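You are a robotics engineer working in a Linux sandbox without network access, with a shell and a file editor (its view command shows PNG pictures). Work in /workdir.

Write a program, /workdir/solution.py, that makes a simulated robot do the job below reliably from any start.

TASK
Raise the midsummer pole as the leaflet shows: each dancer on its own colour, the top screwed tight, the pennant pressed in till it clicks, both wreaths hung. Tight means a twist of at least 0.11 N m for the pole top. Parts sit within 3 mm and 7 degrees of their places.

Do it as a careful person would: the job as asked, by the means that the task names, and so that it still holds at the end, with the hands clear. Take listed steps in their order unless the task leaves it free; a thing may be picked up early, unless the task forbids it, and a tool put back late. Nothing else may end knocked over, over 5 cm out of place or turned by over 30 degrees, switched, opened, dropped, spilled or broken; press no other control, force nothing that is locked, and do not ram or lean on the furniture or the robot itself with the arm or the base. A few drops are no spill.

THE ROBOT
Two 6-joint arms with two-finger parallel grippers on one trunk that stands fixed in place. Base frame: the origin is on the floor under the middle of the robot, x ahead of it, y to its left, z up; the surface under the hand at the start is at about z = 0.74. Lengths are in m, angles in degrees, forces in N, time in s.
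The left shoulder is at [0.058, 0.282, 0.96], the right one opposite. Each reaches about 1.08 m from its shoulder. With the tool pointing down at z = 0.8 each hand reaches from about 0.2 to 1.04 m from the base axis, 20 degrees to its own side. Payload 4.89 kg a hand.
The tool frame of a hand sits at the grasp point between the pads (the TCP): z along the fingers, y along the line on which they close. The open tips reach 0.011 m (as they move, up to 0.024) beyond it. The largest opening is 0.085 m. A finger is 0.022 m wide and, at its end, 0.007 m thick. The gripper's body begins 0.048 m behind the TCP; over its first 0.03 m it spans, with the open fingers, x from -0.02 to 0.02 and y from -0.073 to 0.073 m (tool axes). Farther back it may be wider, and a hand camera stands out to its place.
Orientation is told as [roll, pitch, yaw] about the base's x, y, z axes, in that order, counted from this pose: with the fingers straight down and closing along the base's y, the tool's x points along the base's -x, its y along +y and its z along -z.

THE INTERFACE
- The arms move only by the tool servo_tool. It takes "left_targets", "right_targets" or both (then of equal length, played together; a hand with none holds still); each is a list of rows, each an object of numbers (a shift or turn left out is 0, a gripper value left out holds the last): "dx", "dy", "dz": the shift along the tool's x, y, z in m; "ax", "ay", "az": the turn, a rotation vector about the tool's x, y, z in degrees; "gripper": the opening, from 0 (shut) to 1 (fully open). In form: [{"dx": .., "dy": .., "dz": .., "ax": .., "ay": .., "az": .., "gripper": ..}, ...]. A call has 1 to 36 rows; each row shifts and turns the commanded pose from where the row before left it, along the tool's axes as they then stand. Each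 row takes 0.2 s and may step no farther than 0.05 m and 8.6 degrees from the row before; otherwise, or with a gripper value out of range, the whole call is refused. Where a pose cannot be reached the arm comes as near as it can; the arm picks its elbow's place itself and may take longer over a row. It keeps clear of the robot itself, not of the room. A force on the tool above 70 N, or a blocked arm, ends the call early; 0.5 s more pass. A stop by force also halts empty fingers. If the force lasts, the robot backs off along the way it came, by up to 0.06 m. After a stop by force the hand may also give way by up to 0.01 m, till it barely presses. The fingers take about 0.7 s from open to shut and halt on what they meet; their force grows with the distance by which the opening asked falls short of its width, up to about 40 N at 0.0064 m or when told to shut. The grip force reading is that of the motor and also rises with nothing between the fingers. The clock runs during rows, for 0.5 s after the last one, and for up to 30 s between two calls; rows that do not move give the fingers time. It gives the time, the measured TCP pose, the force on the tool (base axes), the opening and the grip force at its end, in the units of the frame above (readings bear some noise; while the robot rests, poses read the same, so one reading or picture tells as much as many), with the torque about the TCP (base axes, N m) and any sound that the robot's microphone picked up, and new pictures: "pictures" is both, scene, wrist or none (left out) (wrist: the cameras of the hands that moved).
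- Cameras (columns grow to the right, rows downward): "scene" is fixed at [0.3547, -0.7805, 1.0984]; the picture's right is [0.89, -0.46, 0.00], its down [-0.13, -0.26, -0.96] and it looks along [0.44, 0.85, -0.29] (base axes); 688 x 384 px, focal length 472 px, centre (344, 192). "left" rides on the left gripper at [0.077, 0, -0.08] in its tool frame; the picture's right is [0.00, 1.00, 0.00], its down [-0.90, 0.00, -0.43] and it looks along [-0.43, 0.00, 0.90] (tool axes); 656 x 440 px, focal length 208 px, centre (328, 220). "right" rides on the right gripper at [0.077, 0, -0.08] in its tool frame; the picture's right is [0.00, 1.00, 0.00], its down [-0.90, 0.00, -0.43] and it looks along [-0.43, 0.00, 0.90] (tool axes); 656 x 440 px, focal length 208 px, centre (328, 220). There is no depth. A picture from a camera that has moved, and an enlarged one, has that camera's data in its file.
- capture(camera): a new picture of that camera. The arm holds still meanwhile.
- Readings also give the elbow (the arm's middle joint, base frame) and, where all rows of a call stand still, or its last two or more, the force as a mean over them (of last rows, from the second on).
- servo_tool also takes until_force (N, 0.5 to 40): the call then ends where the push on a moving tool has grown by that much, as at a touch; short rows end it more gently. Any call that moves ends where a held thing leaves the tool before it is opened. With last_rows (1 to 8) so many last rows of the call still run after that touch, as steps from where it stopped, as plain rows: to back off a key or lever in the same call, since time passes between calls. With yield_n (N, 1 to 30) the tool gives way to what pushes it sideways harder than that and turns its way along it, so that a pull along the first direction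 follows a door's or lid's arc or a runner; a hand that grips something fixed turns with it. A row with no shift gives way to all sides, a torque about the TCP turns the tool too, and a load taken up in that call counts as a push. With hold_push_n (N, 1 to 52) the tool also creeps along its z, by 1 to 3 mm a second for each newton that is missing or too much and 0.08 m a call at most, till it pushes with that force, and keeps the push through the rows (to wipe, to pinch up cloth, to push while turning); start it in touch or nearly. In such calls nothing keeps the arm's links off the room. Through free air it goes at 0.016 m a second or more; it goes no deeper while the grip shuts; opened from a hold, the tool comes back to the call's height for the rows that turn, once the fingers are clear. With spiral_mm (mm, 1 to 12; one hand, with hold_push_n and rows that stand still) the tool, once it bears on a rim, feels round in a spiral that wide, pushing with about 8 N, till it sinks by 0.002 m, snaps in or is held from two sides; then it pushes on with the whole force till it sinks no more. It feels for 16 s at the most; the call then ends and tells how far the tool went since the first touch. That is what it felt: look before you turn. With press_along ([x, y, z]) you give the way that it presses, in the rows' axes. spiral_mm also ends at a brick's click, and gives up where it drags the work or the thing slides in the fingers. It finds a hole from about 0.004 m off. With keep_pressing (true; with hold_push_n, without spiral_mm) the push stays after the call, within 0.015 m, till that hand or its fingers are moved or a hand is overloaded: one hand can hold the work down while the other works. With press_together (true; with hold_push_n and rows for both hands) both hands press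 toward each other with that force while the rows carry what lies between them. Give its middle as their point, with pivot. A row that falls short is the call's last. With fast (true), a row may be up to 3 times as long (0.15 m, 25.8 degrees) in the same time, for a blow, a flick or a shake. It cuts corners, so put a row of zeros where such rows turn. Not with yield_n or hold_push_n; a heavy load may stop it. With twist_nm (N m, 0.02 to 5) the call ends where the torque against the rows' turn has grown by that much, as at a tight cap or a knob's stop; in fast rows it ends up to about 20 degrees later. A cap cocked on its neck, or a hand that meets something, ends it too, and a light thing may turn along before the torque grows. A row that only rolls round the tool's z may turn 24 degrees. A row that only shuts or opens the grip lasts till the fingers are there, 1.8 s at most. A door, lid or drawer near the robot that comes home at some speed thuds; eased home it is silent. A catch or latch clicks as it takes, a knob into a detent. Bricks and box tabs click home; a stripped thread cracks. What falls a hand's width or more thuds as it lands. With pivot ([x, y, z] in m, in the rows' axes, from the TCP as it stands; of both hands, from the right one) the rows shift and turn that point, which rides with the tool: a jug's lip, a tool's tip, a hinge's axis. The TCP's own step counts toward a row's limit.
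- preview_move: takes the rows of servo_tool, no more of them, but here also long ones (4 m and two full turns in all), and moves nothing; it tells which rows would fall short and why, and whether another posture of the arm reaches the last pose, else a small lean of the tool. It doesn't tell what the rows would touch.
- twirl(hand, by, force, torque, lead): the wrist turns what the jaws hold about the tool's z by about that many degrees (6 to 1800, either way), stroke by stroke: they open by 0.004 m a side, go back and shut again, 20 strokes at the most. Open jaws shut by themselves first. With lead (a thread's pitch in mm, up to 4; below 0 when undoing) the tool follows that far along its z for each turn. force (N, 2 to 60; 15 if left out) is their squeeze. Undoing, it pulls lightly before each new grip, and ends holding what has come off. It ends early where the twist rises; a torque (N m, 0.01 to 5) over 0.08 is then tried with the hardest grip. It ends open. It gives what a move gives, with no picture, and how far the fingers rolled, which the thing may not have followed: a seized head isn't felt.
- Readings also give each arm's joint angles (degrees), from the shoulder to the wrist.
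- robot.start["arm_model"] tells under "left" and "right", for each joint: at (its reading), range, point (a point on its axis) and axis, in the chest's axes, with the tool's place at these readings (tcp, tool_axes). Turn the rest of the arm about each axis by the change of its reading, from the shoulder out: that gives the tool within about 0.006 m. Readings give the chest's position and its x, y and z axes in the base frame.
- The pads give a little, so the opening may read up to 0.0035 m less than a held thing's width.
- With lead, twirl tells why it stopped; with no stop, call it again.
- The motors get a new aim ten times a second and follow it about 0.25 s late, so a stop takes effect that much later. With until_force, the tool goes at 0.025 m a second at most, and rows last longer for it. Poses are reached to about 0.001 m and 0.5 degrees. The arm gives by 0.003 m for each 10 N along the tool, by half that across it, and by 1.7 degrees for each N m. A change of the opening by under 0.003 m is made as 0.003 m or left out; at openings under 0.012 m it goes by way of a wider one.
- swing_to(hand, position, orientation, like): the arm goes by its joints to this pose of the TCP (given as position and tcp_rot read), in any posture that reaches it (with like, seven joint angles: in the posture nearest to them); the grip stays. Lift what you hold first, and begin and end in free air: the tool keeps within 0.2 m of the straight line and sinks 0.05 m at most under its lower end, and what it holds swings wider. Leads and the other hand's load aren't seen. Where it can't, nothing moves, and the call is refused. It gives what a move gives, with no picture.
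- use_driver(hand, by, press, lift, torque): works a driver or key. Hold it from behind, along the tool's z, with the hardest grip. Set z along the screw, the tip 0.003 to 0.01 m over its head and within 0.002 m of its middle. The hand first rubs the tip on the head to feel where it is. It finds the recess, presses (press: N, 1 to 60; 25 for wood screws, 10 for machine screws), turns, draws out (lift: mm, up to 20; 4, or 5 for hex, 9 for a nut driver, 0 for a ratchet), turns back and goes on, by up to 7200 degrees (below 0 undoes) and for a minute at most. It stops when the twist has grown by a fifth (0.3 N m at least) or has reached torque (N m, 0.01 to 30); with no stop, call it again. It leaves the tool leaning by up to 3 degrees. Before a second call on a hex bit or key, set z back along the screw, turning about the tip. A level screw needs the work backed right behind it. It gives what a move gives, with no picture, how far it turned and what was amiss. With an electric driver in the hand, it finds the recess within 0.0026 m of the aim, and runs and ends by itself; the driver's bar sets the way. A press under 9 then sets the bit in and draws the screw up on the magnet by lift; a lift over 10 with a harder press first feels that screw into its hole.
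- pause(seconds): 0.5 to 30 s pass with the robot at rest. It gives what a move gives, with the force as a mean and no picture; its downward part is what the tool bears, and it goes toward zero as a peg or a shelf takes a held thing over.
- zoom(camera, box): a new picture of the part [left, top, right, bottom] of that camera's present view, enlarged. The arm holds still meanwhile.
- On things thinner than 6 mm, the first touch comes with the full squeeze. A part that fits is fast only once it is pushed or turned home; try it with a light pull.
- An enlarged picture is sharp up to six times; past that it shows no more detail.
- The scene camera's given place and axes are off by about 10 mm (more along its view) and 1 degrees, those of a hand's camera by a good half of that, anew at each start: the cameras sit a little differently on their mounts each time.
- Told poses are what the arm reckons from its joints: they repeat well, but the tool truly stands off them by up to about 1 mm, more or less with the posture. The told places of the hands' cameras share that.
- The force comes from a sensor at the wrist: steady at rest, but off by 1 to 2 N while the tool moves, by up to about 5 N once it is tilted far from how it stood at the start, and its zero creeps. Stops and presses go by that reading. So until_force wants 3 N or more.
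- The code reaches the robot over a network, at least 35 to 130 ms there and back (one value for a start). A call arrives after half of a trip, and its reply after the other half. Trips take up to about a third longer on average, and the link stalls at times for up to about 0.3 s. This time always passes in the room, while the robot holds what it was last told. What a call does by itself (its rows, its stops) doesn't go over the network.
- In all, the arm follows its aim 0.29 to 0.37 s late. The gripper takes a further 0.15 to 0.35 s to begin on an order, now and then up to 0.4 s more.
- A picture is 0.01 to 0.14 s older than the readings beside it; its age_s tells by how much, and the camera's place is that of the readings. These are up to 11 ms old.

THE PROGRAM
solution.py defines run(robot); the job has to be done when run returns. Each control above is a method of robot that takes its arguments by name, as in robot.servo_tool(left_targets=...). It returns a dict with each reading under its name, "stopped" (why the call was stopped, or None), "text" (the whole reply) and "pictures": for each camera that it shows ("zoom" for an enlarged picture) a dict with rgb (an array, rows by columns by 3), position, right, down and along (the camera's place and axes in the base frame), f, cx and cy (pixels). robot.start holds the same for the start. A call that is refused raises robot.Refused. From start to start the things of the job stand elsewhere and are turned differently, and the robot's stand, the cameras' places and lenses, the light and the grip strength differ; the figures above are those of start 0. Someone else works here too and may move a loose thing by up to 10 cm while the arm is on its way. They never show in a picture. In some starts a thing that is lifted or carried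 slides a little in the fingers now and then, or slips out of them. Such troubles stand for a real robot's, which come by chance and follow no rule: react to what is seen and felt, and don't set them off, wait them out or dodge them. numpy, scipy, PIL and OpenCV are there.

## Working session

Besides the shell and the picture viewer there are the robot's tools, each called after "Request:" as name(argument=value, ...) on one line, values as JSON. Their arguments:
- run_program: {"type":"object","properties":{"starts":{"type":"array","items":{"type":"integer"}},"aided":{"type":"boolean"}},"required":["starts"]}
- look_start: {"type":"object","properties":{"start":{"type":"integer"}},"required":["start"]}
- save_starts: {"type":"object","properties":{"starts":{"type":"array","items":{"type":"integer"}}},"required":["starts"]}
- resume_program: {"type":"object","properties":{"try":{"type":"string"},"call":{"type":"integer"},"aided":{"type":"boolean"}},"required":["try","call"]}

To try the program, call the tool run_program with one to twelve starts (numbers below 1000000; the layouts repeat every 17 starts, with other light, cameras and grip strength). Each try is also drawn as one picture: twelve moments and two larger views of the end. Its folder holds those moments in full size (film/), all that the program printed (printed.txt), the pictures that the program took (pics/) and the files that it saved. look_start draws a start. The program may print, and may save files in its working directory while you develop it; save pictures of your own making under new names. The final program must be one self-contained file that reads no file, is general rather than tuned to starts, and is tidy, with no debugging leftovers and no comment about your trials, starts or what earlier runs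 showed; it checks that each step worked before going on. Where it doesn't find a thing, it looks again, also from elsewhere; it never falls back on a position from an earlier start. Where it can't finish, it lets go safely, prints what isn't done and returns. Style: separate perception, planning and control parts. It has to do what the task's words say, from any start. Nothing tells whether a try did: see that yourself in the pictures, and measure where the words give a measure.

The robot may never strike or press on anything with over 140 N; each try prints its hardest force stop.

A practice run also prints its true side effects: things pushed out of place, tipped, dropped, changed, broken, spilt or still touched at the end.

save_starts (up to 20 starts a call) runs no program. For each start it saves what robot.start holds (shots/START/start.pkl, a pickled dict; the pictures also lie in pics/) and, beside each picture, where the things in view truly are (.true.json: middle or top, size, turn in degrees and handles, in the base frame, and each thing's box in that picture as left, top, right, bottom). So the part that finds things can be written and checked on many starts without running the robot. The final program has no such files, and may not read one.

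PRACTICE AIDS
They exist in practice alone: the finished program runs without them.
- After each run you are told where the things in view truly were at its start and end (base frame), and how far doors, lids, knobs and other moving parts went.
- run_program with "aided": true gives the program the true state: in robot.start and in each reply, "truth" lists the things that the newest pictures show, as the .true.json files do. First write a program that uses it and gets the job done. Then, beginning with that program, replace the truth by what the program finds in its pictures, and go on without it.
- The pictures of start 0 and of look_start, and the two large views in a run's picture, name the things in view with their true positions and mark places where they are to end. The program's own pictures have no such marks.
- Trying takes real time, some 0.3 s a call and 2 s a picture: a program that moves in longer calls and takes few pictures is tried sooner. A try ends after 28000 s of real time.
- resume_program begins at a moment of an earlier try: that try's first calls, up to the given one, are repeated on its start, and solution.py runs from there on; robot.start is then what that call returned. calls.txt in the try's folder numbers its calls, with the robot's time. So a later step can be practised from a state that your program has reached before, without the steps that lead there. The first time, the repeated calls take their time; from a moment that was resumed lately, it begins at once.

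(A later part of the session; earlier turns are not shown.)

```bash
cd /workdir; sed -n 300,580p src/e_plan.py
```

```text
    grips, hover, way = (grips, hover_for(name), way) if seated else (grips + spare_grips, 0.025, -Z)
    for side in SIDES:
        taking = scene.room(side, name, scene.ground_of(name, frame))
        putting = scene.room(side, name, part.parent if seated else name)
        across = max(0.0, -2.0 * SIDES[side] * (frame[1, 3] + goals[0][1, 3]))
        for grip in sorted(grips, key=lambda grip: grip.cost):
            if grip.cost + across >= limit:
                break
            cost, spare = taking_cost(taking, name, frame, grip, lift_for(name))
            cost += grip.cost + across + 1.5 * scene.failures.count(attempt_of(name, side, grip))
            for goal in goals:
                if cost < limit:
                    total = cost + putting_cost(putting, name, goal, way, grip, hover) + gap(frame, goal)[1] / 400
                    if total < limit:
                        best, limit = Carry(total, side, grip, goal, spare), total
    return best


def carry_home(scene, name, frame=None, limit=12.0):
    """The best way to take a part to its place in a single grip, when its turn has come.

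    A pennant that lies flat is stood in the top any way round, to be taken anew from above."""
    scene = scene.before(name)
    frame = scene.frames[name] if frame is None else frame
    seats, way = scene.seats(name)
    if name == "pennant" and frame[2, 2] < 0.5:
        seats = [seats[0] @ spin for spin in spins(24)]
    return best_carry(scene, name, frame, seats, limit, way)


def free_spots(scene, name, site):
    """Places on the table, well clear of all else and of the foot's site, the handiest first."""
    taken = cKDTree(np.vstack([apply(frame, model.cloud)[:, :2] for model, frame in scene.others(name)]))
    spots = np.array(list(itertools.product(scene.edge + np.arange(0.08, 0.27, 0.03), np.arange(-0.3, 0.4, 0.03))))
    free = np.minimum(taken.query(spots)[0], np.linalg.norm(spots - site[:2], axis=1) - 0.11) - PARTS[name].model.radius
    if "rack" in scene.frames:          # the table ends a little to the right of it
        free = np.minimum(free, spots[:, 1] - scene.frames["rack"][1, 3] + 0.13 - PARTS[name].model.radius)
    merit = 8 * np.minimum(free, 0.05) - np.abs(spots[:, 0] - site[0]) - 0.7 * np.abs(spots[:, 1] - site[1])
    merit -= 0.3 * np.linalg.norm(spots - scene.frames[name][:2, 3], axis=1)
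    kept = []
    for index in np.argsort(-merit):
        if free[index] > 0.015 and all(norm(spots[index] - spot[:2]) > 0.07 for spot in kept):
            kept.append(np.r_[spots[index], scene.table])
    return kept


def placings(part, frame, spot):
    """The ways to set a part down on a spot, each as a list of poses that are the same for it."""
    choices = [[pose(spot) @ resting(part.model) @ twin for twin in part.twins]] * part.round
    if frame[2, 2] < 0.9 or not part.round:
        rest = resting(part.model, part.settled(frame))
        choices += [[pose(spot) @ spin @ rest] for spin in spins(12)]
    return choices


def carry_aside(scene, name, site=None, twice=False):
    """A way to set a part down where it is easily taken on to its place, or, given a site, off the foot's way.

    With twice, it may have to be set down once more on its way."""
    def onward(first, limit):
        if site is not None:
            return first
        if not twice:
            return carry_home(scene, name, first.goal, limit)
        then = scene.copy()
        then.frames[name] = part.squared(first.goal)
        return best_carry(then, name, then.frames[name], placings(part, first.goal, spot)[0], limit)

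    part, frame, best = PARTS[name], scene.frames[name], None
    if scene.in_rack(name) or twice and not part.round:
        return None
    for rank, spot in enumerate(free_spots(scene, name, scene.frames["foot"][:3, 3] if site is None else site)[:6]):
        for goals in placings(part, frame, spot):
            limit = (best.cost if best else 16.0 + 4 * twice) - 0.5 * rank
            first = best_carry(scene, name, frame, goals, limit)
            then = first and onward(first, limit - first.cost)
            if then:
                best = first._replace(cost=first.cost + then.cost + 0.5 * rank)
    return best


def drag_shifts(scene, name, site):
    """Level shifts that would take a part into the open, each with its cost, the cheapest first."""
    part, frame = PARTS[name], scene.frames[name]
    cloud, others = apply(frame, part.model.cloud[::2]), np.vstack([apply(at, m.cloud) for m, at in scene.others(name)])
    in_way, in_plan = cKDTree(others[others[:, 2] > cloud[:, 2].min() + 0.003]), cKDTree(others[:, :2])
    middle, options = apply(frame, part.model.centre), []
    wanted = 0.03 + 0.02 * (scene.failures.count(("drag", name)) + ("crossbar" in scene.fitted))
    for angle, distance in itertools.product(range(0, 360, 20), (0.02, 0.04, 0.065, 0.09)):
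        shift = distance * level(angle)
        end = middle + shift
        passing = np.mean([in_way.query(cloud + share * shift)[0].min() < 0.002 for share in np.arange(0.1, 1.1, 0.1)])
        free = in_plan.query(cloud[:, :2] + shift[:2])[0].min()
        free = free if site is None else min(free, norm((end - site)[:2]) - 0.085 - part.model.radius)
        rolling = part.round * (1 - abs(frame[:3, 2] @ level(angle)))
        away = max(0, norm(end[:2] - (scene.edge + 0.12, 0.1)) - 0.15)
        if end[0] > min(scene.edge + 0.06, middle[0]):
            cost = (100 * passing + 8) * distance + 120 * max(0, wanted - free) + rolling + 20 * away
            options.append((cost, shift))
    return sorted(options, key=lambda option: option[0])


def best_drag(scene, name, site=None):
    """The best way to drag a part that cannot be gripped, with the shut finger tips pressed on it; or None."""
    part, frame, best = PARTS[name], scene.frames[name], None
    touch, cloud = apply(frame, part.touch), apply(frame, part.model.cloud)
    touch[2] = cloud[np.hypot(*(cloud - touch)[:, :2].T) < 0.011, 2].max(initial=touch[2])
    if scene.in_rack(name) or scene.failures.count(("drag", name)) > 3:
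        return None
    for side in SIDES:
        room, tools = scene.room(side, name, scene.ground_of(name, frame)), []
        for yaw, lean in itertools.product(range(0, 360, 30), (0, 15, -15, 30, -30, 45, -45)):
            rot = tool_axes(yaw, lean)
            tool = pose(touch - rot @ (-0.011 * np.sign(rot[2, 0].round(6)), 0, tip_reach(0)), rot)
            tools.append((room.cost_along(tool, -0.05 * rot[:, 2], 0.0) + abs(lean) / 30, tool))
        for (cost, shift), (effort, tool) in itertools.product(drag_shifts(scene, name, site)[:24],
                                                               sorted(tools, key=lambda option: option[0])[:6]):
            cost += effort + 2 * scene.failures.count((name, shift.tobytes()))
            if cost < (best.cost if best else np.inf) and room.cost_along(tool, shift, 0.0) < np.inf:
                if room.cost_along(shifted(tool, shift), -0.05 * tool[:3, 2], 0.0) < np.inf:
                    best = Drag(cost, side, tool, shift)
    return best


def free_release(scene, side, name, tool, held):
    """A pose at which the held part, as it hangs, is a little over a free spot of the table."""
    then = scene.copy()
    then.frames[name] = tool @ held
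    for spot in free_spots(then, name, scene.frames["foot"][:3, 3]):
        there = pose(spot + 0.02 * Z) @ resting(PARTS[name].model, then.frames[name][:3, :3]) @ inverse(held)
        for rise in (0, 0.02, 0.04):
            if scene.room(side).cost(shifted(there, rise * Z), OPEN / 2) < np.inf:
                return shifted(there, rise * Z)
    return parked(side)


def site_cost(scene, frame):
    """How ill a pose of the foot suits the work: the hands must reach over it, with the crossbar facing them."""
    place = frame[:3, 3]
    near, far = sorted(SIDES, key=lambda side: norm(shoulder(side) - scene.frames["rack"][:3, 3]))
    reach = max(norm((place - shoulder(near))[:2]) - 0.78, norm((place - shoulder(far))[:2]) - 0.83)
    askew = abs(wrap(heading(frame[:3, 0]) - 90, 180))
    if reach > 0.035 or askew > 31 or not 0.105 < place[0] - scene.edge < 0.19:
        return np.inf
    return (max(reach, 0) / 0.03) ** 2 + (askew / 30) ** 2 + (max(0, scene.edge + 0.125 - place[0]) / 0.025) ** 2


def plan_site(scene):
    """Where to slide the foot, and the loose parts that are in the way of that."""
    frame, options = scene.frames["foot"], []
    clouds = {name: apply(there, PARTS[name].model.cloud)[::4, :2] for name, there in scene.frames.items()
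              if name not in ["foot"] + scene.fitted}
    yaws = sorted(heading(frame[:3, 0]) + wrap(yaw - heading(frame[:3, 0]), 180) for yaw in range(60, 121, 10))
    for x, y in itertools.product(scene.edge + np.arange(0.11, 0.19, 0.01), np.arange(-0.2, 0.2, 0.01)):
        sites = [pose((x, y, frame[2, 3]), turn(Z, yaw)) for yaw in yaws]
        cost, site = min(((site_cost(scene, site) + gap(frame, site)[1] / 90, site) for site in sites),
                         key=lambda option: option[0])
        if cost < np.inf:
            way = cKDTree(np.linspace(frame[:2, 3], (x, y), 12))
            blockers = [name for name, cloud in clouds.items() if way.query(cloud)[0].min() < FOOT_RADIUS + 0.008]
            for name, cloud in clouds.items():
                wanted = 0.09 if name in FIXTURES else 0.03
                cost += 2 * np.clip(1 - (np.hypot(*(cloud - (x, y)).T).min() - FOOT_RADIUS) / wanted, 0, 1) ** 2
            if not set(blockers) & {*FIXTURES, "pole", "pennant"}:
                options.append((cost + 6 * gap(frame, site)[0] + 3 * len(blockers), site, blockers))
    best = np.inf, None, []
    for cost, site, blockers in sorted(options, key=lambda option: option[0])[:60]:
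        if cost < best[0]:
            then = scene.copy()
            then.move_foot(site)
            for name in {"pole", "pennant"} - set(scene.fitted):
                cost += max(0, (carry_home(then, name, limit=7) or [20])[0] - 3.3)
            best = min(best, (cost, site, blockers), key=lambda option: option[0])
    return best[1:]


def best_slide(scene, site):
    """The best hand and grip with which to slide the foot to the site: by two free pegs, or by the pole."""
    frame, options = scene.frames["foot"], []
    name, grips = ("pole", POLE_HOLDS) if "pole" in scene.fitted else ("foot", PARTS["foot"].grips)
    for side in SIDES:
        room = scene.room(side, "foot", name)
        for grip in grips:
            cost, spare = taking_cost(room, name, scene.frames[name], grip)
            tool, joints = inverse(frame) @ scene.frames[name] @ grip.tool, []
            if cost < np.inf:
                way = [between(frame, site, share) @ tool for share in np.linspace(0, 1, 8)]
                cost += max(room.cost(step, min(grip.width + spare, OPEN)) for step in way)
                joints = [joints_for(side, step) for step in way]
            if cost < np.inf and np.abs(np.diff(joints, axis=0)).max() < 90:
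                options.append(Carry(cost + grip.cost, side, grip, site, spare))
    return min(options, key=lambda carry: carry.cost, default=None)


def rolled(side, tool, roll):
    """The pose turned about its own z, so that the last joint stands at that angle; None if it is out of reach."""
    joints = joints_for(side, tool)
    joints = joints_for(side, tool @ pose(rot=turn(Z, 90))) if joints is None else joints
    return None if joints is None else arm_at(side, np.r_[joints[:5], roll])[0]


def best_turning(scene, name, handy):
    """The hand that can turn a fitted dancer farthest, the handy one if it will do, and the range of its roll."""
    back, options = stand_off(name, TURN_GRIP), []
    for side in SIDES:
        room = scene.room(side, name, "foot")
        tools = {roll: rolled(side, scene.frames[name] @ TURN_GRIP.tool, roll) for roll in range(-160, 161, 20)}
        free = {roll: tool is not None and room.cost_along(tool, back * Z, TURN_GRIP.width + 0.008) < np.inf
                for roll, tool in tools.items()}
        runs = [list(run) for is_free, run in itertools.groupby(free, free.get) if is_free]
        options += [(run[-1] - run[0] + 90 * (side == handy), side, run[0], run[-1]) for run in runs if len(run) > 2]
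    return max(options)[1:] if options else None


def best_screwing(scene):
    """The best hold on the pole that leaves the other hand free to turn the top; None if there is none."""
    tool, options = scene.frames["top"] @ SCREW_GRIP.tool, []
    for side in SIDES:
        room = scene.room(other_side(side), "pole")
        holds = [(*taking_cost(room, "pole", scene.frames["pole"], grip), grip) for grip in POLE_HOLDS]
        turning = [rolled(side, tool, roll) for roll in range(-150, 151, 30)]
        for cost, spare, grip in sorted(holds, key=lambda hold: hold[0] + hold[2].cost)[:4]:
            if cost < np.inf and turning[0] is not None:
                then = scene.copy()
                then.stays[other_side(side)] = scene.frames["pole"] @ grip.tool
                free, back = then.room(side, "top", "pole", "crossbar"), stand_off("top", SCREW_GRIP)
                cost += grip.cost + max(free.cost_along(step, back * Z, 0.034) for step in turning)
                options.append(Carry(cost, other_side(side), grip, scene.frames["pole"], spare))
    return min((carry for carry in options if carry.cost < np.inf), key=lambda carry: carry.cost, default=None)


def best_press(scene, place):
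    """The hand, and its pose, with which to press down at that place."""
    options = [(side, pose(place, tool_axes(yaw))) for side in SIDES for yaw in range(-90, 91, 30)]
    return min(options, key=lambda option: scene.room(option[0], "pennant").cost_along(option[1], 0.03 * Z, 0.03))


def outlook(scene, side, x, y, yaw):
    """A free pose, high over that place or near it, from which to look at the table; None if there is none."""
    tools = (pose((x - back, y, z), tool_axes(yaw, 16)) for back in (0, 0.05, 0.1) for z in (1.1, 1.15))
    return next((tool for tool in tools if scene.room(side).cost_along(tool, -0.01 * Z, OPEN) < 2.5), None)


def viewpoint(point, yaw, lean, roll, distance):
    """A tool pose that shows the point clear of the fingers, looking along that yaw and lean, rolled about the ray."""
    ray = turn(Z, yaw) @ turn(Y, -lean) @ -Z
    rot = turn(ray, roll) @ tool_axes(yaw, lean - 13)
    return pose(point - distance * ray - rot @ CAMERA[:3, 3], rot)


def close_viewpoints(scene, point):
    """A hand, and up to three free poses from which it sees the point from near by and from different sides."""
    options = []
    for side in SIDES:
        room, ahead, chosen = scene.room(side), heading(point - shoulder(side)), []
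        for yaw, lean in ((-65, 28), (0, 0), (65, 28)):
            tools = (viewpoint(point, ahead + yaw * share, lean + more, 0, far) for far in (0.2, 0.25, 0.31, 0.38)
                     for share, more in ((1, 0), (0.8, 12), (0.5, 22), (0.3, 35)))
            chosen += itertools.islice((tool for tool in tools if room.cost_along(tool, -0.02 * Z, OPEN) < 1.9), 1)
        spread = max((angle_between(a[:3, 2], b[:3, 2]) for a, b in itertools.combinations(chosen, 2)), default=0)
        options.append((sum(0.2 / norm(tool[:3, 3] - point) for tool in chosen) + spread / 30, side, chosen))
    return max(options, key=lambda option: option[0] + 2 * SIDES[option[1]] * point[1])[1:]


def calibration_poses(scene, side, count=7):
    """Free poses that show the foot from directions as different as may be, in the order of the wrist's roll."""
    point, room, options = scene.frames["foot"][:3, 3], scene.room(side), []
    for yaw, lean, roll in itertools.product((0, 35, -35), (5, 18, 30, 42), range(-135, 136, 45)):
        tools = (viewpoint(point, heading(point - shoulder(side)) + yaw, lean, roll, distance)
                 for distance in np.arange(0.31, 0.5, 0.02))
        options += itertools.islice((tool for tool in tools if room.cost(shifted(tool, -0.01 * Z), OPEN) < 1.2
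                                     and joints_for(side, tool) is not None), 1)
    chosen = options[:1]
    while len(chosen) < min(count, len(options)):
        novelty = [min(gap(tool, other)[1] + 2 * angle_between(tool[2, :3], other[2, :3]) for other in chosen)
                   for tool in options]
        chosen.append(options[np.argmax(novelty)])
    return sorted(chosen, key=lambda tool: joints_for(side, tool)[5])
```

```bash
cd /workdir; cat src/c2_table.py; cat dev_tail.py; cat pl.py pd.py pd2.py
```

```text
# =============================================================================
# THE PARTS: how each lies about, how it may be held, and where it belongs
# =============================================================================
Grip = namedtuple("Grip", "tool width cost point")      # tool pose and point of touch, both in the part's frame
TIP_GAP = 0.0015                                        # between a finger's corner and what lies under it
CAMERA = pose((0.0765, 0, -0.08), axes_from((-0.4292, 0, 0.9032), (-0.9032, 0, -0.4292)))   # as built, tool frame


def grips_at(point, closing, approach, width, depth, cost, aside=0.0):
    """The two grips, camera to either side, whose tips reach depth beyond the point."""
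    place = point + approach * (depth - tip_reach(width)) + aside * np.cross(closing, approach)
    return [Grip(pose(place, axes_from(approach, way * closing)), width, cost, point) for way in (1, -1)]


def flat_grips(point, closing, down, width, floor, tilts, cost=0.0):
    """Grips, tilted about the closing line, on a part whose point lies only floor above the ground."""
    grips = []
    for tilt in tilts:
        aside, slant = np.clip(0.0003 * tilt, -0.007, 0.007), np.radians(abs(tilt))
        depth = (floor - TIP_GAP - (0.011 - abs(aside)) * np.sin(slant)) / np.cos(slant)
        grips += grips_at(point, closing, turn(closing, tilt) @ down, width, depth, cost + abs(tilt) / 10, aside)
    return grips


def round_grips(width, ways, count=12, first=0.0):
    """Grips from all round on a turned part; ways lists (tilt from its axis, height, depth, cost).

    Those cost more in which the camera would see the part end-on."""
    grips = []
    for (tilt, height, depth, cost), index in itertools.product(ways, range(count)):
        closing = level(first + 360 * index / count)
        both = grips_at(height * Z, closing, turn(closing, tilt) @ -Z, width, depth, cost)
        grips += [grip._replace(cost=cost + 2.5 * (abs(unit(grip.tool[:3, :3] @ CAMERA[:3, 3])[2]) > 0.9))
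                  for grip in (both if tilt else both[:1])]
    return grips


def end_grips(length):
    """Grips by both ends on a turned part that lies on its side."""
    return flat_grips(length / 2 * Z, Z, turn(Y, -3) @ X, length, 0.0105, (0, 15, -15, 30, -30, 45, -45), 2)


def resting(model, rot=np.eye(3), lift=0.0):
    """The model, so turned, with its middle over the origin and its lowest point at lift."""
    middle = rot @ model.centre
    return pose((-middle[0], -middle[1], lift - (model.points @ rot[2]).min()), rot)


def levelled(frame):
    """The pose spun about its own z, so that its y is level."""
    return pose(frame[:3, 3], axes_from(frame[:3, 2], Y if abs(frame[2, 2]) > 0.9 else np.cross(Z, frame[:3, 2])))


def spins(count):
    return [pose(rot=turn(Z, 360 * index / count)) for index in range(count)]


class Part:
    """What is known of a thing beforehand."""

    def __init__(self, model, key):
        self.model = model
        self.key = key                  # the paint by which it is sought
        self.laid = [resting(model)]    # how it is laid out for the job
        self.fallen = []                # how else it may come to lie
        self.grips = []                 # by which it can be fitted
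        self.spare_grips = []           # by which it can only be moved about
        self.lying_grips = None         # both kinds, for when it lies on its side: they refer to its levelled pose
        self.twins = spins(1)           # the turns that leave it the same
        self.looks = spins(1)           # those of them that change its pattern
        self.flip = np.eye(4)           # a turn that leaves it the same but upside down, if there is one
        self.touch = model.centre       # the point over which it is pressed to be dragged
        self.parent, self.seat = None, None
        self.entry = 0.0                # the length of the straight move into its seat
        self.stiff = 0.0                # how much of that, at the end, takes force
        self.play = 0.0014              # about how far off it may be and still go in

    @property
    def round(self):
        return len(self.twins) > 4

    def lying(self, slope, angles=(0,), lift=0.0):
        return [resting(self.model, turn(Y, slope) @ turn(Z, angle), lift) for angle in angles]

    def tumbled(self):
        """Poses on the ground with every side up, about 25 degrees apart."""
        return [rest for slope in np.linspace(0, 180, 9) for rest in
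                self.lying(slope, np.arange(0, 360 / len(self.twins), 30.1 / (np.sin(np.radians(slope)) + 0.001)))]

    def squared(self, frame):
        """The pose to which the grips refer: right side up, and for a round part levelled."""
        return levelled(frame) if self.round else max((frame, frame @ self.flip), key=lambda same: same[2, 2])

    def settled(self, frame):
        """The axes with which the part comes to rest when it is let down on the table from that pose."""
        turns = spins(72) if len(self.twins) > 1 and (self.round or self.lying_grips) else self.twins
        up = max(((rest @ spin)[2, :3] for rest in self.laid + self.fallen for spin in turns), key=frame[2, :3].dot)
        return frame[:3, :3] @ turn_onto(up, frame[2, :3])

    def grips_for(self, frame):
        """The grips for fitting, and the spare ones, for the part at that pose."""
        if self.lying_grips is None or frame[2, 2] > 0.7:
            return self.grips, self.spare_grips
        spin = inverse(frame) @ levelled(frame)
        return [[grip._replace(tool=spin @ grip.tool) for grip in grips] for grips in self.lying_grips]

    def nearest(self, frame, goal, any_spin=False):
        """Of the poses that are the same as goal for this part, the one that is turned least from frame."""
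        if self.round or any_spin:
            return pose(goal[:3, 3], turn_onto(frame[:3, 2], goal[:3, 2]) @ frame[:3, :3])
        return min((goal @ twin for twin in self.twins), key=lambda same: gap(frame, same)[1])


def foot_part():
    part = Part(foot_model(), "purple")
    part.model.cloud -= part.model.grain * Z        # finger tips may come as near to its top as to the table's
    pegs = [PEG_RING * level(angle) + (FOOT_TOP + 0.006) * Z for angle in PEG_ANGLES]
    for a, b in zip(pegs, pegs[1:] + pegs[:1]):
        part.grips += flat_grips((a + b) / 2, unit(b - a), -Z, 0.0701, 0.006, (0, 10, -10, 20, -20))
    return part


def dancer_part(colour, angle):
    part = Part(dancer_model(colour), "skin" if colour == "white" else colour)
    part.fallen, part.twins, part.touch = part.lying(92), spins(12), 0.015 * Z
    part.grips = round_grips(0.0228, ((0, 0.017, 0.0094, 0), (15, 0.017, 0.008, 0.7), (30, 0.017, 0.007, 1.5),
                                      (45, 0.013, 0.003, 3)))
    part.spare_grips = end_grips(0.052) + round_grips(0.0228, ((70, 0.016, 0.005, 2), (90, 0.016, 0.009, 1),
                                                               (112, 0.014, 0.005, 2.5), (135, 0.012, 0.002, 3.5)))
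    part.spare_grips += round_grips(0.0228, ((38, 0.02, 0.008, 3), (46, 0.022, 0.008, 3.5), (55, 0.022, 0.008, 4)), 24)
    part.spare_grips += round_grips(0.0178, [(tilt, 0.043, 0.004, 4.5) for tilt in (36, 42, 48, 55, 62)], 24)
    part.parent, part.seat, part.entry = "foot", pose(PEG_RING * level(angle) + FOOT_TOP * Z), PEG_TOP - FOOT_TOP
    return part


def pole_part():
    part = Part(pole_model(), "brass")
    part.laid, part.twins = [resting(part.model, lift=0.0065)], spins(2)
    part.fallen = part.lying(90.4, (0, 45, 90, 135), -0.001)
    part.grips = round_grips(0.0204, ((0, 0.143, 0.0174, 0), (20, 0.143, 0.012, 1.5), (45, 0.135, 0.0015, 4),
                                      (70, 0.135, 0.005, 4)), 16, 11.25)
    part.lying_grips = [[grip for height, cost in places
                         for grip in flat_grips(height * Z, Y, X, 0.0204, 0.0095, tilts, cost)]
                        for places, tilts in ((((0.135, 0), (0.11, 1)), (0, 15, 30, 40, 48)),
                                              (((0.09, 0), (0.06, 1.5), (0.12, 1.5), (0.15, 3)), (0, 20, -20)))]
    part.parent, part.seat, part.entry = "foot", pose((FOOT_TOP - TENON) * Z), TENON
    return part


def crossbar_part():
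    part = Part(crossbar_model(), "brass")
    part.twins, part.flip, tilts = spins(2), pose(BAR_THICK * Z, turn(X, 180)), (0, 15, -15, 30, -30)
    part.grips = flat_grips(0.006 * Z, Y, -Z, 0.0199, 0.0055, tilts)
    for along in (0.03, -0.03, 0.05, -0.05):
        part.spare_grips += flat_grips(0.006 * Z + along * X, Y, -Z, 0.0199, 0.0055, tilts, 40 * abs(along))
    part.parent, part.seat, part.entry = "pole", pose(SHOULDER * Z), STUD_TOP - SHOULDER
    return part


def top_part():
    part = Part(top_model(), "brass")
    part.laid, part.fallen = part.lying(94, (0, 60, 120)), [resting(part.model)]
    part.twins, part.looks, part.touch = spins(12), spins(6)[:3], 0.016 * Z
    part.grips = round_grips(0.0259, ((0, 0.012, 0.0074, 0), (20, 0.012, 0.006, 1), (48, 0.012, 0.0035, 2),
                                      (66, 0.013, 0.006, 2), (86, 0.014, 0.009, 2)))
    part.spare_grips = end_grips(TOP_HEIGHT) + round_grips(0.0259, ((106, 0.013, 0.006, 2), (126, 0.012, 0.004, 3)))
    height = SHOULDER + BAR_THICK + THREAD_START
    part.parent, part.seat, part.entry = "pole", pose(height * Z), STUD_TOP - height
    return part


def pennant_part():
    part = Part(pennant_model(), "blue")
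    part.laid, part.fallen = [resting(part.model, turn(Y, 2.1), 0.0059)], part.lying(89, (87.4, 272.6))
    part.grips = flat_grips(0.04 * Z, Y, -Z, 0.006, 0.0185, (0, 15, -15))
    part.lying_grips = [flat_grips(0.0185 * Z, Y, X, 0.006, 0.0032, (0,), 3), []]
    part.parent, part.seat, part.entry = "top", pose((TOP_HEIGHT - SOCKET) * Z), SOCKET
    part.stiff, part.play, part.touch = 0.006, 0.0011, 0.038 * Z + 0.005 * X
    return part


def wreath_part():
    part = Part(wreath_model(), "yellow")
    part.laid, part.twins = [resting(part.model, turn(X, 86), -0.0015)], spins(2)
    for bore in (X, -X):
        down, middle = turn(bore, -4) @ np.cross(Z, bore), np.zeros(3)
        part.grips += flat_grips(middle, bore, down, 0.056, 0.006, (0, -10, -20))
        for angle in (0, 22.5, -22.5, 45, -45):
            part.spare_grips += flat_grips(middle, turn(down, angle) @ bore, down, 0.056, 0.006,
                                           (0, 10, -10, 20, -20, 30, -30, 40, -40), abs(angle) / 45)
        for angle in range(45, 316, 45):
            out = turn(down, angle) @ np.cross(bore, down)
            part.spare_grips += flat_grips(0.0212 * out, out, down, 0.0135, 0.006, (0,), 3)
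    part.parent, part.seat = "crossbar", pose((HOOK, 0, BAR_THICK / 2 - EYE))
    part.entry, part.play, part.touch = PIN_END - HOOK + 0.004, 0.002, np.zeros(3)
    return part


FIXTURES = {"leaflet": Part(leaflet_model(), "green"), "rack": Part(rack_model(), "brown"),
            "stand": Part(stand_model(), "brown"), "feeder": Part(feeder_model(), "slate")}
DANCERS = {colour + " dancer": dancer_part(colour, angle) for colour, angle in zip(COLOURS, PEG_ANGLES)}
WREATHS = dict.fromkeys(("left wreath", "right wreath"), wreath_part())
PARTS = {**FIXTURES, "foot": foot_part(), **DANCERS, "pole": pole_part(), "crossbar": crossbar_part(),
         "top": top_part(), "pennant": pennant_part(), **WREATHS}
ORDER = [name for name, part in PARTS.items() if part.parent]
POLE_HOLDS = round_grips(0.0204, ((70, 0.115, 0.0124, 0), (58, 0.112, 0.0124, 1)), 16, 11.25)
SCREW_GRIP = PARTS["top"].grips[0]
TURN_GRIP = round_grips(0.0228, ((0, 0.018, 0.002, 0),))[0]     # on a fitted dancer, high above its neighbours


# ---- development only
import pickle as _pickle, time as _time, traceback as _tb, os as _os
_T = []; _LOG = []; _DEPTH = [0]; _NOW = [0.0]; _LAST = [None]
def _note(*a): _T.append('%4d %6.1f ' % (len(_LOG), _NOW[0]) + '  ' * _DEPTH[0] + ' '.join(str(x) for x in a))
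def _v(v, k=1, d=1): return '[' + ' '.join('%.*f' % (d, x * k) for x in np.ravel(v)) + ']'
def _show(a):
    if isinstance(a, str): return a
    if isinstance(a, np.integer): return str(a)
    if isinstance(a, Hand): return a.side
    if isinstance(a, Drag): return 'drag(%.1f %s %s lean%.0f)' % (a.cost, a.side, _v(a.shift, 1e3, 0), angle_between(a.tool[:3, 2], -Z))
    if isinstance(a, Carry): return 'carry(%.1f %s w%.0f c%.1f tilt%.0f sp%.0f goal%s)' % (a.cost, a.side, a.grip.width * 1e3, a.grip.cost, angle_between(a.grip.tool[:3, 2], -Z), a.spare * 1e3, _v(a.goal[:3, 3], 1e3, 0))
    if isinstance(a, np.ndarray) and a.shape == (4, 4): return _v(a[:3, 3], 1e3)
    if isinstance(a, np.ndarray) and a.shape == (3,): return _v(a, 1e3)
    if isinstance(a, (int, float, bool, np.bool_)): return '%.4g' % a
    return ''
class _Rec:
    def __init__(self, robot):
        self._r = robot; self.start = robot.start; self.Refused = robot.Refused; _LOG.append(('start', {}, robot.start))
    def __getattr__(self, name):
        def call(**k):
            out = getattr(self._r, name)(**k)
            slim = dict(out); slim['pictures'] = {c: {q: w for q, w in p.items() if q != 'rgb'} for c, p in out.get('pictures', {}).items()}
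            _LOG.append((name, k, slim)); _NOW[0] = out.get('time', _NOW[0])
            odd = [l[:200] for l in out['text'].split('\n') if name == 'servo_tool' and l and not l.startswith(('left_', 'right_', 'time', 'chest', 'left joints', 'right joints', 'stops so', 'hardest'))]
            odd = [l for l in odd if 'as much as was asked' not in l]
            if odd: _note('!!', odd)
            return out
        return call
def _wrap(cls, name, after=None):
    f = getattr(cls, name)
    def g(self, *a, **k):
        if not after: _note(name, *[_show(x) for x in a])
        _DEPTH[0] += 1
        try: out = f(self, *a, **k)
        except Mishap as e:
            if not getattr(e, 'said', 0): _note('MISHAP', e); e.said = 1; _SAID.append('%d:%s' % (len(_LOG), e))
            raise
        finally: _DEPTH[0] -= 1
        if after: _note(name, *[_show(x) for x in a], '->', _show(out), after(self, a, out))
        return out
    setattr(cls, name, g)
_SAID = []
def _hs(h, a, out): return 'at%s F%s M%s w%.1f' % (_v(h.tool[:3, 3], 1e3), _v(h.read('wrist_force')), _v(h.read('moment'), 1, 2), h.opening * 1e3)
for _n, _f in list(vars(Job).items()):
    if callable(_f) and _n not in ('__init__', 'seating', 'left_to_do', 'advance', 'bring_foot', 'carry_out', 'reach_in', 'note_seated', 'feel_in', 'slip_on', 'look_at', 'look_at_parent', 'look_at_foot', 'look_in_hand', 'travel', 'look_at_face', 'crossbar_shift'): _wrap(Job, _n)
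_wrap(Job, 'travel', lambda s, a, o: 'lean %.0f roll %.0f' % (angle_between(a[0].tool[:3, 2], -Z), a[0].roll))
for _n in ('look_at_face', 'crossbar_shift'): _wrap(Job, _n, lambda s, a, o: '')
for _n in ('feel', 'shut', 'rest', 'spiral', 'waggle', 'wipe'): _wrap(Hand, _n, _hs)
_wrap(Hand, 'roll_by', lambda h, a, o: 'roll %.0f ' % h.roll + _hs(h, a, o))
_wrap(Hand, 'trim', lambda h, a, o: 'err%s %.1f' % (_v(h.tool[:3, 3] - a[0][:3, 3], 1e3), gap(h.tool, a[0])[1]))
_FITS = []
def _fitnote(tag, name, frame, r, ax=np.eye(3)):
    _note('~', tag, name, 'sup %.2f/%.2f sc %.2f' % (r.support, r.proof, r.score), 'at', _v(r.frame[:3, 3], 1e3), 'd', _v((r.frame[:3, 3] - frame[:3, 3]) @ ax, 1e3), _v(turn_vector(r.frame[:3, :3] @ frame[:3, :3].T) @ ax))
_fit_part, _find, _calibrate, _pih = fit_part, find, calibrate, pose_in_hand; _QUIET = [0]
def fit_part(views, name, frame, spread, reaches=COARSE[1:], axes=np.eye(3), pivot=None):
    r = _fit_part(views, name, frame, spread, reaches, axes, pivot)
    if not _QUIET[0]:
        _fitnote({SHAKEN: 'shaken', KEYED: 'keyed', ON_LEVEL: 'level', IN_SEAT: 'seat', SLID: 'slid', ANYHOW: 'any'}.get(tuple(spread), 'firm'), name, frame, r, axes)
        if len(views) == 1: _FITS.append(dict(call=len(_LOG) - 1, name=name, frame=frame, out=r.frame, camera=views[0].camera, tool=views[0].tool, spread=tuple(spread), axes=axes, pivot=pivot, sup=r.support, score=r.score,
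            screens=[(next((n for n, p in PARTS.items() if p.model is m), None), f) for m, f in views[0].screens]))
    return r
def find(views, scene, name, *a, **k):
    _QUIET[0] += 1
    try: r = _find(views, scene, name, *a, **k)
    finally: _QUIET[0] -= 1
    if len(views) > 1 or not r: _note('~ find', name, r and 'sup %.2f sc %.2f at %s yaw %.0f zz %.2f' % (r.support, r.score, _v(apply(r.frame, PARTS[name].model.centre), 1e3), heading(r.frame[:3, 0]), r.frame[2, 2]))
    return r
def pose_in_hand(view, name, frame, touch):
    _QUIET[0] += 1
    try: r = _pih(view, name, frame, touch)
    finally: _QUIET[0] -= 1
    _fitnote('hand', name, frame, r, view.tool[:3, :3])
    _FITS.append(dict(call=len(_LOG) - 1, name=name, frame=frame, out=r.frame, spread=FIRM, axes=view.tool[:3, :3], pivot=apply(frame, touch), screens=[]))
    return r
_tumb = find_tumbled
def find_tumbled(views, scene, name, allowed):
    _QUIET[0] += 1; t0 = _time.process_time()
    try: r = _tumb(views, scene, name, allowed)
    finally: _QUIET[0] -= 1
    _note('~ tumbled', name, len(views), r and 'sup %.2f sc %.2f at %s zz %.2f' % (r.support, r.score, _v(apply(r.frame, PARTS[name].model.centre), 1e3), r.frame[2, 2]), 'cpu %.0f' % (_time.process_time() - t0))
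    return r
_SEEKS = []; _anyhow, _anywhere = find_anyhow, find_anywhere
def _truth_near(name):
    kind = name.split()[-1]; seen = {}
    for e in _LOG[-12:]:
        if e[0] in ('zoom', 'capture'): seen.update({(t['name'], tuple(t['centre'])): t for t in e[2].get('truth', []) if t['name'].endswith(kind)})
    return list(seen.values())
def _seeknote(kind, views, scene, name, r, **more):
    _SEEKS.append(dict(kind=kind, calls=[v.call for v in views], name=name, frames=dict(scene.frames), fitted=list(scene.fitted), table=scene.table, out=r and r.frame, truth=_truth_near(name), **more))
    if r and _SEEKS[-1]['truth']:
        c = apply(r.frame, PARTS[name].model.centre); t = min(_SEEKS[-1]['truth'], key=lambda t: norm(c - t['centre']))
        _note('=', kind, name, 'off', _v(c - t['centre'], 1e3), 'tilt %.0f true %.0f' % (angle_between(r.frame[:3, 2], Z), t['tilt']))
def find_anyhow(views, scene, name, allowed):
    r = _anyhow(views, scene, name, allowed); _seeknote('close', views, scene, name, r, box=[c.cell_contents for c in allowed.__closure__]); return r
def find_anywhere(views, scene, name, fallen):
    r = _anywhere(views, scene, name, fallen)
    if fallen and name in ORDER: _seeknote('far', views, scene, name, r)
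    return r
_view = Eye.view
def _eyeview(self, box=None):
    v = _view(self, box); v.call = len(_LOG) - 1; return v
Eye.view = _eyeview
def calibrate(side, s, foot, h):
    r = _calibrate(side, s, foot, h)
    if r:
        m, e, f = r; d = inverse(CAMERA) @ m
        _note('~ mount', _v(d[:3, 3], 1e3, 2), _v(turn_vector(d[:3, :3]), 1, 2), 'foot', _v(f[:3, 3], 1e3), 'n', len(s), 'joints', _v(e[1:5], 1, 2))
    return r
_run = run; _JOBS = []; _init = Job.__init__
def _keep(self, robot): _JOBS.append(self); _init(self, robot)
Job.__init__ = _keep
def run(robot):
    t0 = _time.process_time()
    try: _run(_Rec(robot))
    except Exception: _note(_tb.format_exc()); print(_tb.format_exc()[-500:])
    finally:
        if _SAID: print('at', [x.split(':')[0] for x in _SAID])
        print('sim %.0f cpu %.0f calls %d' % (_NOW[0], _time.process_time() - t0, len(_LOG)))
        open('trace.txt', 'w').write('\n'.join(_T) + '\n')
        _pickle.dump(dict(log=_LOG, fits=_FITS, seeks=_SEEKS, colours={s: e.table_colour for s, e in _JOBS[-1].eyes.items()}, mounts={s: e.mount for s, e in _JOBS[-1].eyes.items()}, errors={s: h.errors for s, h in _JOBS[-1].hands.items()}, frames=_JOBS[-1].scene.frames), open('log.pkl', 'wb'))
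MOST_MISHAPS = 6
# plan-only harness: real step logic and routes, perfect seeing and moving.  pl.py LAYOUT...
import sys,time,pickle,numpy as np
G=globals()
for _n in 'a_geometry a2_arm b_mesh c_parts c2_table d_vision d2_sight e_plan f_control g_job'.split(): exec(compile(open(f'/workdir/src/{_n}.py').read(),_n,'exec'),G)
def truth(s):
    F=pickle.load(open(f'/workdir/tmp/found{s}.pkl','rb')); out={}
    for k,v in F.items():
        if k=='wreath': out['left wreath'],out['right wreath']=sorted(v,key=lambda f:-f[1,3])
        else: out[{'bar':'crossbar','pen':'pennant'}.get(k,k+' dancer' if k in COLOURS else k)]=v[0]
    return {n:PARTS[n].squared(f) for n,f in out.items()}
class FH:
    def __init__(s,side): s.side=side; s.aim=parked(side); s.holds=None; s.held=None; s.opening=OPEN; s.way_out=None
    def follow(s,legs,pace=1): s.aim=legs[-1][-1]
    @property
    def tool(s): return s.aim
    @property
    def roll(s): return joints_for(s.side,s.aim)[5]
lean=lambda T: angle_between(T[:3,2],-Z)
class P(Job):
    def __init__(s,frames):
        s.scene=Scene(); s.scene.frames=frames; s.hands={h:FH(h) for h in SIDES}; s.site=None; s.out=[]; s.attempt=None
    def carry(s,name,c,way,hover,tag):
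        h=s.hands[c.side]; g=c.grip; T=s.scene.frames[name]@g.tool
        s.travel(h,backed(T,stand_off(name,g))); h.opening=g.width; h.aim=shifted(T,lift_for(name)*Z); h.holds,h.held=name,inverse(g.tool); s.scene.forget(name)
        s.travel(h,shifted(c.goal@g.tool,-way*hover)); h.holds=None; h.opening+=.008; h.aim=backed(c.goal@g.tool,stand_off(name,g)); s.scene.frames[name]=PARTS[name].squared(c.goal)
        if tag or c.cost>3.3 or lean(T)>25: s.out.append(f'{tag}{name.split()[0]}:{c.side[0]}{c.cost:.1f}w{g.width*1e3:.0f}({lean(T):.0f},{lean(c.goal@g.tool):.0f})')
    def set_aside(s,n,c): s.carry(n,c,-Z,.025,'^')
    def fit_in(s,n,c): s.carry(n,c,s.scene.seats(n)[1],hover_for(n),''); s.scene.fitted.append(n); s.scene.finished|={n}-{'top'}-set(DANCERS)
    def drag(s,n,d):
        s.scene.failures+=[('drag',n),(n,d.shift.tobytes())]; h=s.hands[d.side]; s.travel(h,backed(d.tool,.05)); h.opening=0; h.aim=backed(shifted(d.tool,d.shift),.05)
        f=shifted(s.scene.frames[n],d.shift); c=apply(f,PARTS[n].model.centre)
        if norm((c-s.scene.frames['foot'][:3,3])[:2])>.075: f=pose((c[0],c[1],.74))@resting(PARTS[n].model,PARTS[n].settled(f))
        s.scene.frames[n]=PARTS[n].squared(f); s.out.append('DRAG%s%.1f(%.0f)%.0fmm'%(d.side[0],d.cost,lean(d.tool),norm(d.shift)*1e3))
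    def face_outward(s,n,side,lo,hi): s.out+=[f'turn{side[0]}{lo},{hi}']*(hi-lo<280); return True
    def slide_foot(s,c): s.scene.move_foot(c.goal); s.out.append('foot%.0f,%.0f,%.0f'%(*c.goal[:2,3]*1e3,heading(c.goal[:3,0])))
    def tighten(s):
        h=best_screwing(s.scene)
        if h is None: raise Mishap('no hold')
        s.out.append('hold%s%.1f'%(h.side[0],h.cost)); s.scene.finished.add('top')
    def go(s):
        try:
            for _ in range(40):
                if not s.left_to_do(): return True
                s.advance()
        except Mishap as e: s.out.append('FAIL '+str(e))
if __name__=='__main__':
    for l in map(int,sys.argv[1:]):
        t=time.time(); p=P(truth(l)); p.go(); print(l,*p.out,'t%.0f'%(time.time()-t),flush=True)
# drop statistics with the plan-only harness: pd.py seed count
from pl import *
import copy
rng=np.random.default_rng(int(sys.argv[1]))
class Done(Exception): pass
class D(P):
    def fit_in(s,n,c):
        if n==s.target and not s.dropped:
            s.dropped=True; part=PARTS[n]; a,b=s.scene.frames[n][:3,3],c.goal[:3,3]; s.scene.forget(n)
            taken=cKDTree(np.vstack([apply(f,m.cloud) for m,f in s.scene.others()]))
            for _ in range(200):
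                p=a+(b-a)*rng.uniform(0,1)+rng.normal(0,.03,3); rs=part.fallen or part.laid
                f=pose((p[0],p[1],.74),turn(Z,rng.uniform(0,360)))@rs[rng.integers(len(rs))]
                if p[0]>.64 and taken.query(apply(f,part.model.cloud))[0].min()>.007 and norm(p[:2]-s.scene.frames['foot'][:2,3])>.08: break
            s.scene.frames[n]=part.squared(f); s.out=['at%.0f,%.0f'%tuple(p[:2]*1e3)]; s.hands[c.side].aim=parked(c.side); return
        P.fit_in(s,n,c)
        if n==s.target: raise Done
    def face_outward(s,*a): return True
names=sys.argv[3:] or ['pole','pennant','red dancer','top','crossbar','left wreath']
for i in range(int(sys.argv[2])):
    l=int(rng.integers(17)); d=D(truth(l)); d.target,d.dropped=names[i%len(names)].replace('_',' '),False
    try: d.go()
    except Done: pass
    print(d.target,l,*[o for o in d.out],flush=True)
# awkward drops (touching things, on the foot) with the plan-only harness: pd2.py seed count [names]
from pl import *
rng=np.random.default_rng(int(sys.argv[1]))
class Done(Exception): pass
class D(P):
    def fit_in(s,n,c):
        if n==s.target and not s.dropped:
            s.dropped=True; part=PARTS[n]; a,b=s.scene.frames[n][:3,3],c.goal[:3,3]; s.scene.forget(n)
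            foot=s.scene.frames['foot'][:3,3]
            pts=np.vstack([apply(f,m.spread(6000)[0]) for m,f in s.scene.others()]); onfoot=rng.uniform()<.4 and n not in('pole','crossbar')
            if onfoot: pts=pts[pts[:,2]>.74+.0235]
            taken=cKDTree(pts)
            for _ in range(20000):
                p=a+(b-a)*rng.uniform(0,1)+rng.normal(0,.04,3); rs=part.fallen or part.laid
                f=pose((p[0],p[1],.74+.022*onfoot),turn(Z,rng.uniform(0,360)))@rs[rng.integers(len(rs))]
                r=norm(p[:2]-foot[:2])
                if not (p[0]>.64 and (r<.068 if onfoot else r>.08)): continue
                d=taken.query(apply(f,part.model.spots))[0].min()
                if (d>.0015 if onfoot else .0012<d<.005): break
            else: raise Done
            s.scene.frames[n]=part.squared(f); s.out=['ONFOOT' if onfoot else 'TOUCH','at%.0f,%.0f'%tuple(p[:2]*1e3)]; s.hands[c.side].aim=parked(c.side); s.snap=s.scene.copy(); return
        P.fit_in(s,n,c)
        if n==s.target: raise Done
    def face_outward(s,*a): return True
names=sys.argv[3:] or ['red dancer','top','blue dancer','left wreath','white dancer','pennant','crossbar','pole']
for i in range(int(sys.argv[2])):
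    l=int(rng.integers(17)); d=D(truth(l)); d.target,d.dropped=names[i%len(names)].replace('_',' '),False
    try: d.go()
    except Done: pass
    print(d.target,l,*[o for o in d.out],flush=True)
    if d.out and 'FAIL' in d.out[-1]: pickle.dump((d.target,d.snap.frames,d.snap.fitted,d.snap.finished),open(f'tmp/fail_{sys.argv[1]}_{i}.pkl','wb'))
```

```bash
cd /workdir; cat ed.py; cat src/f_control.py; grep -n "FOOT_RADIUS\b.*=\|^SOCKET\|SOCKET *[,=]" src/c_parts.py; sed -n 1,25p src/c_parts.py; grep -n "def pennant_model" -A14 src/c_parts.py
```

```text
def sub(f,a,b):
    f=f if '.' in f else 'src/'+[n for n in __import__('os').listdir('src') if n.startswith(f+'_')][0]
    s=open(f).read(); assert s.count(a)==1,(f,a,s.count(a)); open(f,'w').write(s.replace(a,b))


# =============================================================================
# CONTROL: moving and gripping
# =============================================================================
STRIDE, SWING = 0.04, 8.0       # the most that one row shifts and turns in free air


class Mishap(Exception):
    """A step did not go as it should."""


def eased(way, pace):
    """Poses, one for each row, that follow a line of poses and start and stop gently."""
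    steps = [max(moved / STRIDE, turning / SWING) / pace + 1e-9 for moved, turning in map(gap, way, way[1:])]
    marks = np.r_[0, np.cumsum(steps)]
    if marks[-1] < 0.05:
        return way[-1:]
    count = int(np.ceil(marks[-1])) + 3
    speeds = np.minimum(1, (np.minimum(np.arange(count), np.arange(count)[::-1]) + 0.5) / 3)
    along = np.interp(np.cumsum(speeds) / speeds.sum() * marks[-1], marks, np.arange(len(way)))
    indices = np.minimum(along.astype(int), len(way) - 2)
    return [between(way[index], way[index + 1], at - index) for index, at in zip(indices, along)]


class Hand:
    """An arm with its gripper."""

    def __init__(self, robot, side, readings):
        self.robot, self.side = robot, side
        self.readings = readings            # the robot's last reply, shared by both hands
        self.errors = np.zeros(6)           # of the joints' readings
        self.aim = self.tool                # the commanded pose
        self.holds, self.held = None, None  # the name of the lifted part, and its pose in the tool's frame
        self.way_out = None                 # while the fingers are round a thing: how wide to open, how far to back

    def read(self, name):
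        return np.array(self.readings[f"{self.side}_{name}"], float)

    @property
    def tool(self):
        rot = Rotation.from_euler("xyz", self.read("tcp_rot"), degrees=True).as_matrix()
        return corrected(self.side, pose(self.read("position"), rot @ DOWN), self.errors)

    @property
    def opening(self):
        return float(self.read("opening"))

    @property
    def roll(self):
        """The last joint's angle, counted about the tool's z."""
        return -SIDES[self.side] * float(self.read("joint angles")[-1])

    def heard(self, *sounds):
        lines = [line for line in self.readings["text"].split("\n") if line.startswith("heard")]
        return any(sound in line for sound in sounds for line in lines)

    def send(self, rows, **options):
        """Plays the rows; tells whether the robot stopped before their end."""
        self.readings.update(self.robot.servo_tool(**{self.side + "_targets": rows}, **options))
        stopped = bool(self.readings["stopped"])
        if stopped and self.holds and not options:
            self.readings.update(self.robot.pause(seconds=1.5))
        if stopped or "hold_push_n" in options:
            self.aim = self.tool
        if self.holds and self.opening < 0.002:
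            name, self.way_out = self.holds, None
            self.open(0.014)
            raise Mishap(f"the {name} slipped out of the fingers")
        return stopped

    def play(self, poses, **options):
        """Takes the tool through the poses, one in each row; tells whether it was stopped."""
        for first in range(0, len(poses), 36):
            rows = []
            for there in poses[first:first + 36]:
                step, self.aim = inverse(self.aim) @ there, there
                values = np.r_[step[:3, 3], turn_vector(step[:3, :3])]
                rows.append(dict(zip(("dx", "dy", "dz", "ax", "ay", "az"), map(float, values))))
            if self.send(rows, **options):
                return True
        return False

    def follow(self, legs, pace=1.0):
        """Moves through free air along legs, each a list of poses, and comes to rest."""
        poses = [self.aim]
        for leg in legs:
            poses += eased(poses[-1:] + leg, pace)
        goal = poses[-1]
        stopped = self.play(poses[1:] + [goal] * 2)
        distance, angle = gap(self.tool, goal)
        if stopped or distance > 0.008 or angle > 5:
            self.aim = self.tool
            raise Mishap(f"the {self.side} arm was held up")
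        if distance > 0.001 or angle > 0.8:
            self.aim = self.tool
            self.play([goal] * 2)

    def move(self, goal, pace=0.5):
        self.follow([[goal]], pace)

    def trim(self, goal):
        """Moves to a near pose, and takes out what the arm falls short of it."""
        self.move(goal, 0.25)
        for _ in range(3):
            distance, angle = gap(self.tool, goal)
            if 0.0004 < distance < 0.008 or 0.3 < angle < 5:
                self.play([goal @ inverse(self.tool) @ self.aim] * 2)

    def feel(self, shift, force, step=0.004):
        """Moves straight on till something pushes back with that force; tells whether it did."""
        count = int(norm(shift) / step) + 1
        poses = [shifted(self.aim, shift * (index + 1) / count) for index in range(count)]
        return self.play(poses, until_force=force)

    def rest(self):
        self.play([self.aim] * 2)

    def pressing(self, way, force):
        return dict(hold_push_n=force, press_along=[float(value) for value in way @ self.aim[:3, :3]])

    def spiral(self, way):
        """Feels round for the hole on whose rim the held part bears."""
        self.play([self.aim] * 2, spiral_mm=3.5, **self.pressing(way, 8))

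    def waggle(self, way, centre, angle):
        """Turns the held part about its way in, pressing lightly, so that a square tenon may find its hole."""
        self.play([turned(self.aim, turn(way, angle * share), centre) for share in (0, 0, 1 / 3, 2 / 3, 1, 1, 1)],
                  **self.pressing(way, 5))

    def wipe(self, shift):
        """Moves by that level shift, pressing down lightly."""
        count = int(norm(shift) / 0.004) + 1
        self.play([shifted(self.aim, shift * index / count) for index in range(count + 1)], **self.pressing(-Z, 3))

    def open(self, width):
        self.holds = None
        self.send([{"gripper": min(width / OPEN, 1.0)}])

    def shut(self):
        self.send([{"gripper": 0.0}])

    def let_go(self):
        """Opens the fingers, and draws them back from what they are round."""
        (width, back), self.way_out = self.way_out, None
        self.open(width)
        self.move(backed(self.aim, back), 0.3)

    def roll_by(self, angle, step, **options):
        """Rolls the tool about its z; tells whether it was stopped."""
        count = int(abs(angle) / step) + 1
        poses = [self.aim @ pose(rot=turn(Z, angle * (index + 1) / count)) for index in range(count)]
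        return self.play(poses, **options)
3:FOOT_RADIUS, FOOT_TOP = 0.075, 0.022
8:TOP_HEIGHT, SOCKET, PENNANT_HEIGHT = 0.0546, 0.015, 0.063

COLOURS = ("purple", "red", "blue", "yellow", "white")      # in their order round the foot
FOOT_RADIUS, FOOT_TOP = 0.075, 0.022
PEG_RING, PEG_ANGLES, PEG_TOP = 0.053, (18, 90, 162, 234, 306), 0.032
TENON, SHOULDER, STUD_TOP = 0.0175, 0.1675, 0.1915          # heights on the pole
BAR_THICK, PIN_START, PIN_END = 0.012, 0.065, 0.0847
HOOK = 0.0723                                               # from the crossbar's middle to a hung eyelet's
TOP_HEIGHT, SOCKET, PENNANT_HEIGHT = 0.0546, 0.015, 0.063
THREAD_START = 0.0037                                       # how far the top stands over its seat before it is turned
EYE = 0.0353                                                # from a wreath's middle to its eyelet's
EYES_APART = 42.5                                           # the angle between a dancer's eyes


def foot_model():
    pieces = [lathe([(0, 0), (75, 0), (75, 19.8), (72.8, 22), (0, 22)], "green", 48),
              block([(8.1, 5.1, 22.05), (0, 0, 22.05)], "dark")]
    for colour, angle in zip(COLOURS, PEG_ANGLES):
        place = PEG_RING / MM * level(angle)
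        pieces.append(placed(lathe([(15.05, 22.1), (0, 22.1)], colour, 32), place))
        pieces.append(placed(lathe([(4.2, 22), (4.2, 31), (3, 32.2), (0, 32.2)], "hidden", 8), place))
    return Model(*pieces)


def dancer_model(colour):
    profile = [(0, 0), (5, 0), (11.4, 0), (11.38, 17.2), (11.15, 20), (9.7, 29.9), (5.6, 34.8), (8.4, 38.3), (8.88, 46),
64:def pennant_model():
65-    return Model(lathe([(0, 0), (2.3, 0), (3.1, 0.8), (3.1, 55.8), (4.15, 59.6), (2.4, 63), (0, 63)], "white", 12),
66-                 cloth([(3, 29), (52, 43.3), (3, 43.3)], "yellow"), cloth([(3, 43.3), (52, 43.3), (3, 55.8)], "blue"))
67-
68-
69-def wreath_model():
70-    """The ring lies in the x-z plane; the eyelet is up, and its bore runs along x."""
71-    eyelet = lathe([(6.6, -4), (8.2, -4), (8.2, 4), (6.6, 4), (6.6, -4)], "brass", 20)
72-    pieces = [placed(torus(23.05, 5, "leaf", 16, 8), rot=turn(X, 90)), placed(eyelet, (0, 0, EYE / MM), turn(Y, 90))]
73-    for index, side in itertools.product(range(8), (90, -90)):
74-        flower = lathe([(0, 4.1), (3.7, 5.1), (0, 6.1)], "white" if index % 2 else "yellow", 8)
75-        pieces.append(placed(flower, turn(Y, 45 * index) @ (23.05 * Z), turn(X, side)))
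76-    return Model(*pieces)
77-
78-
```

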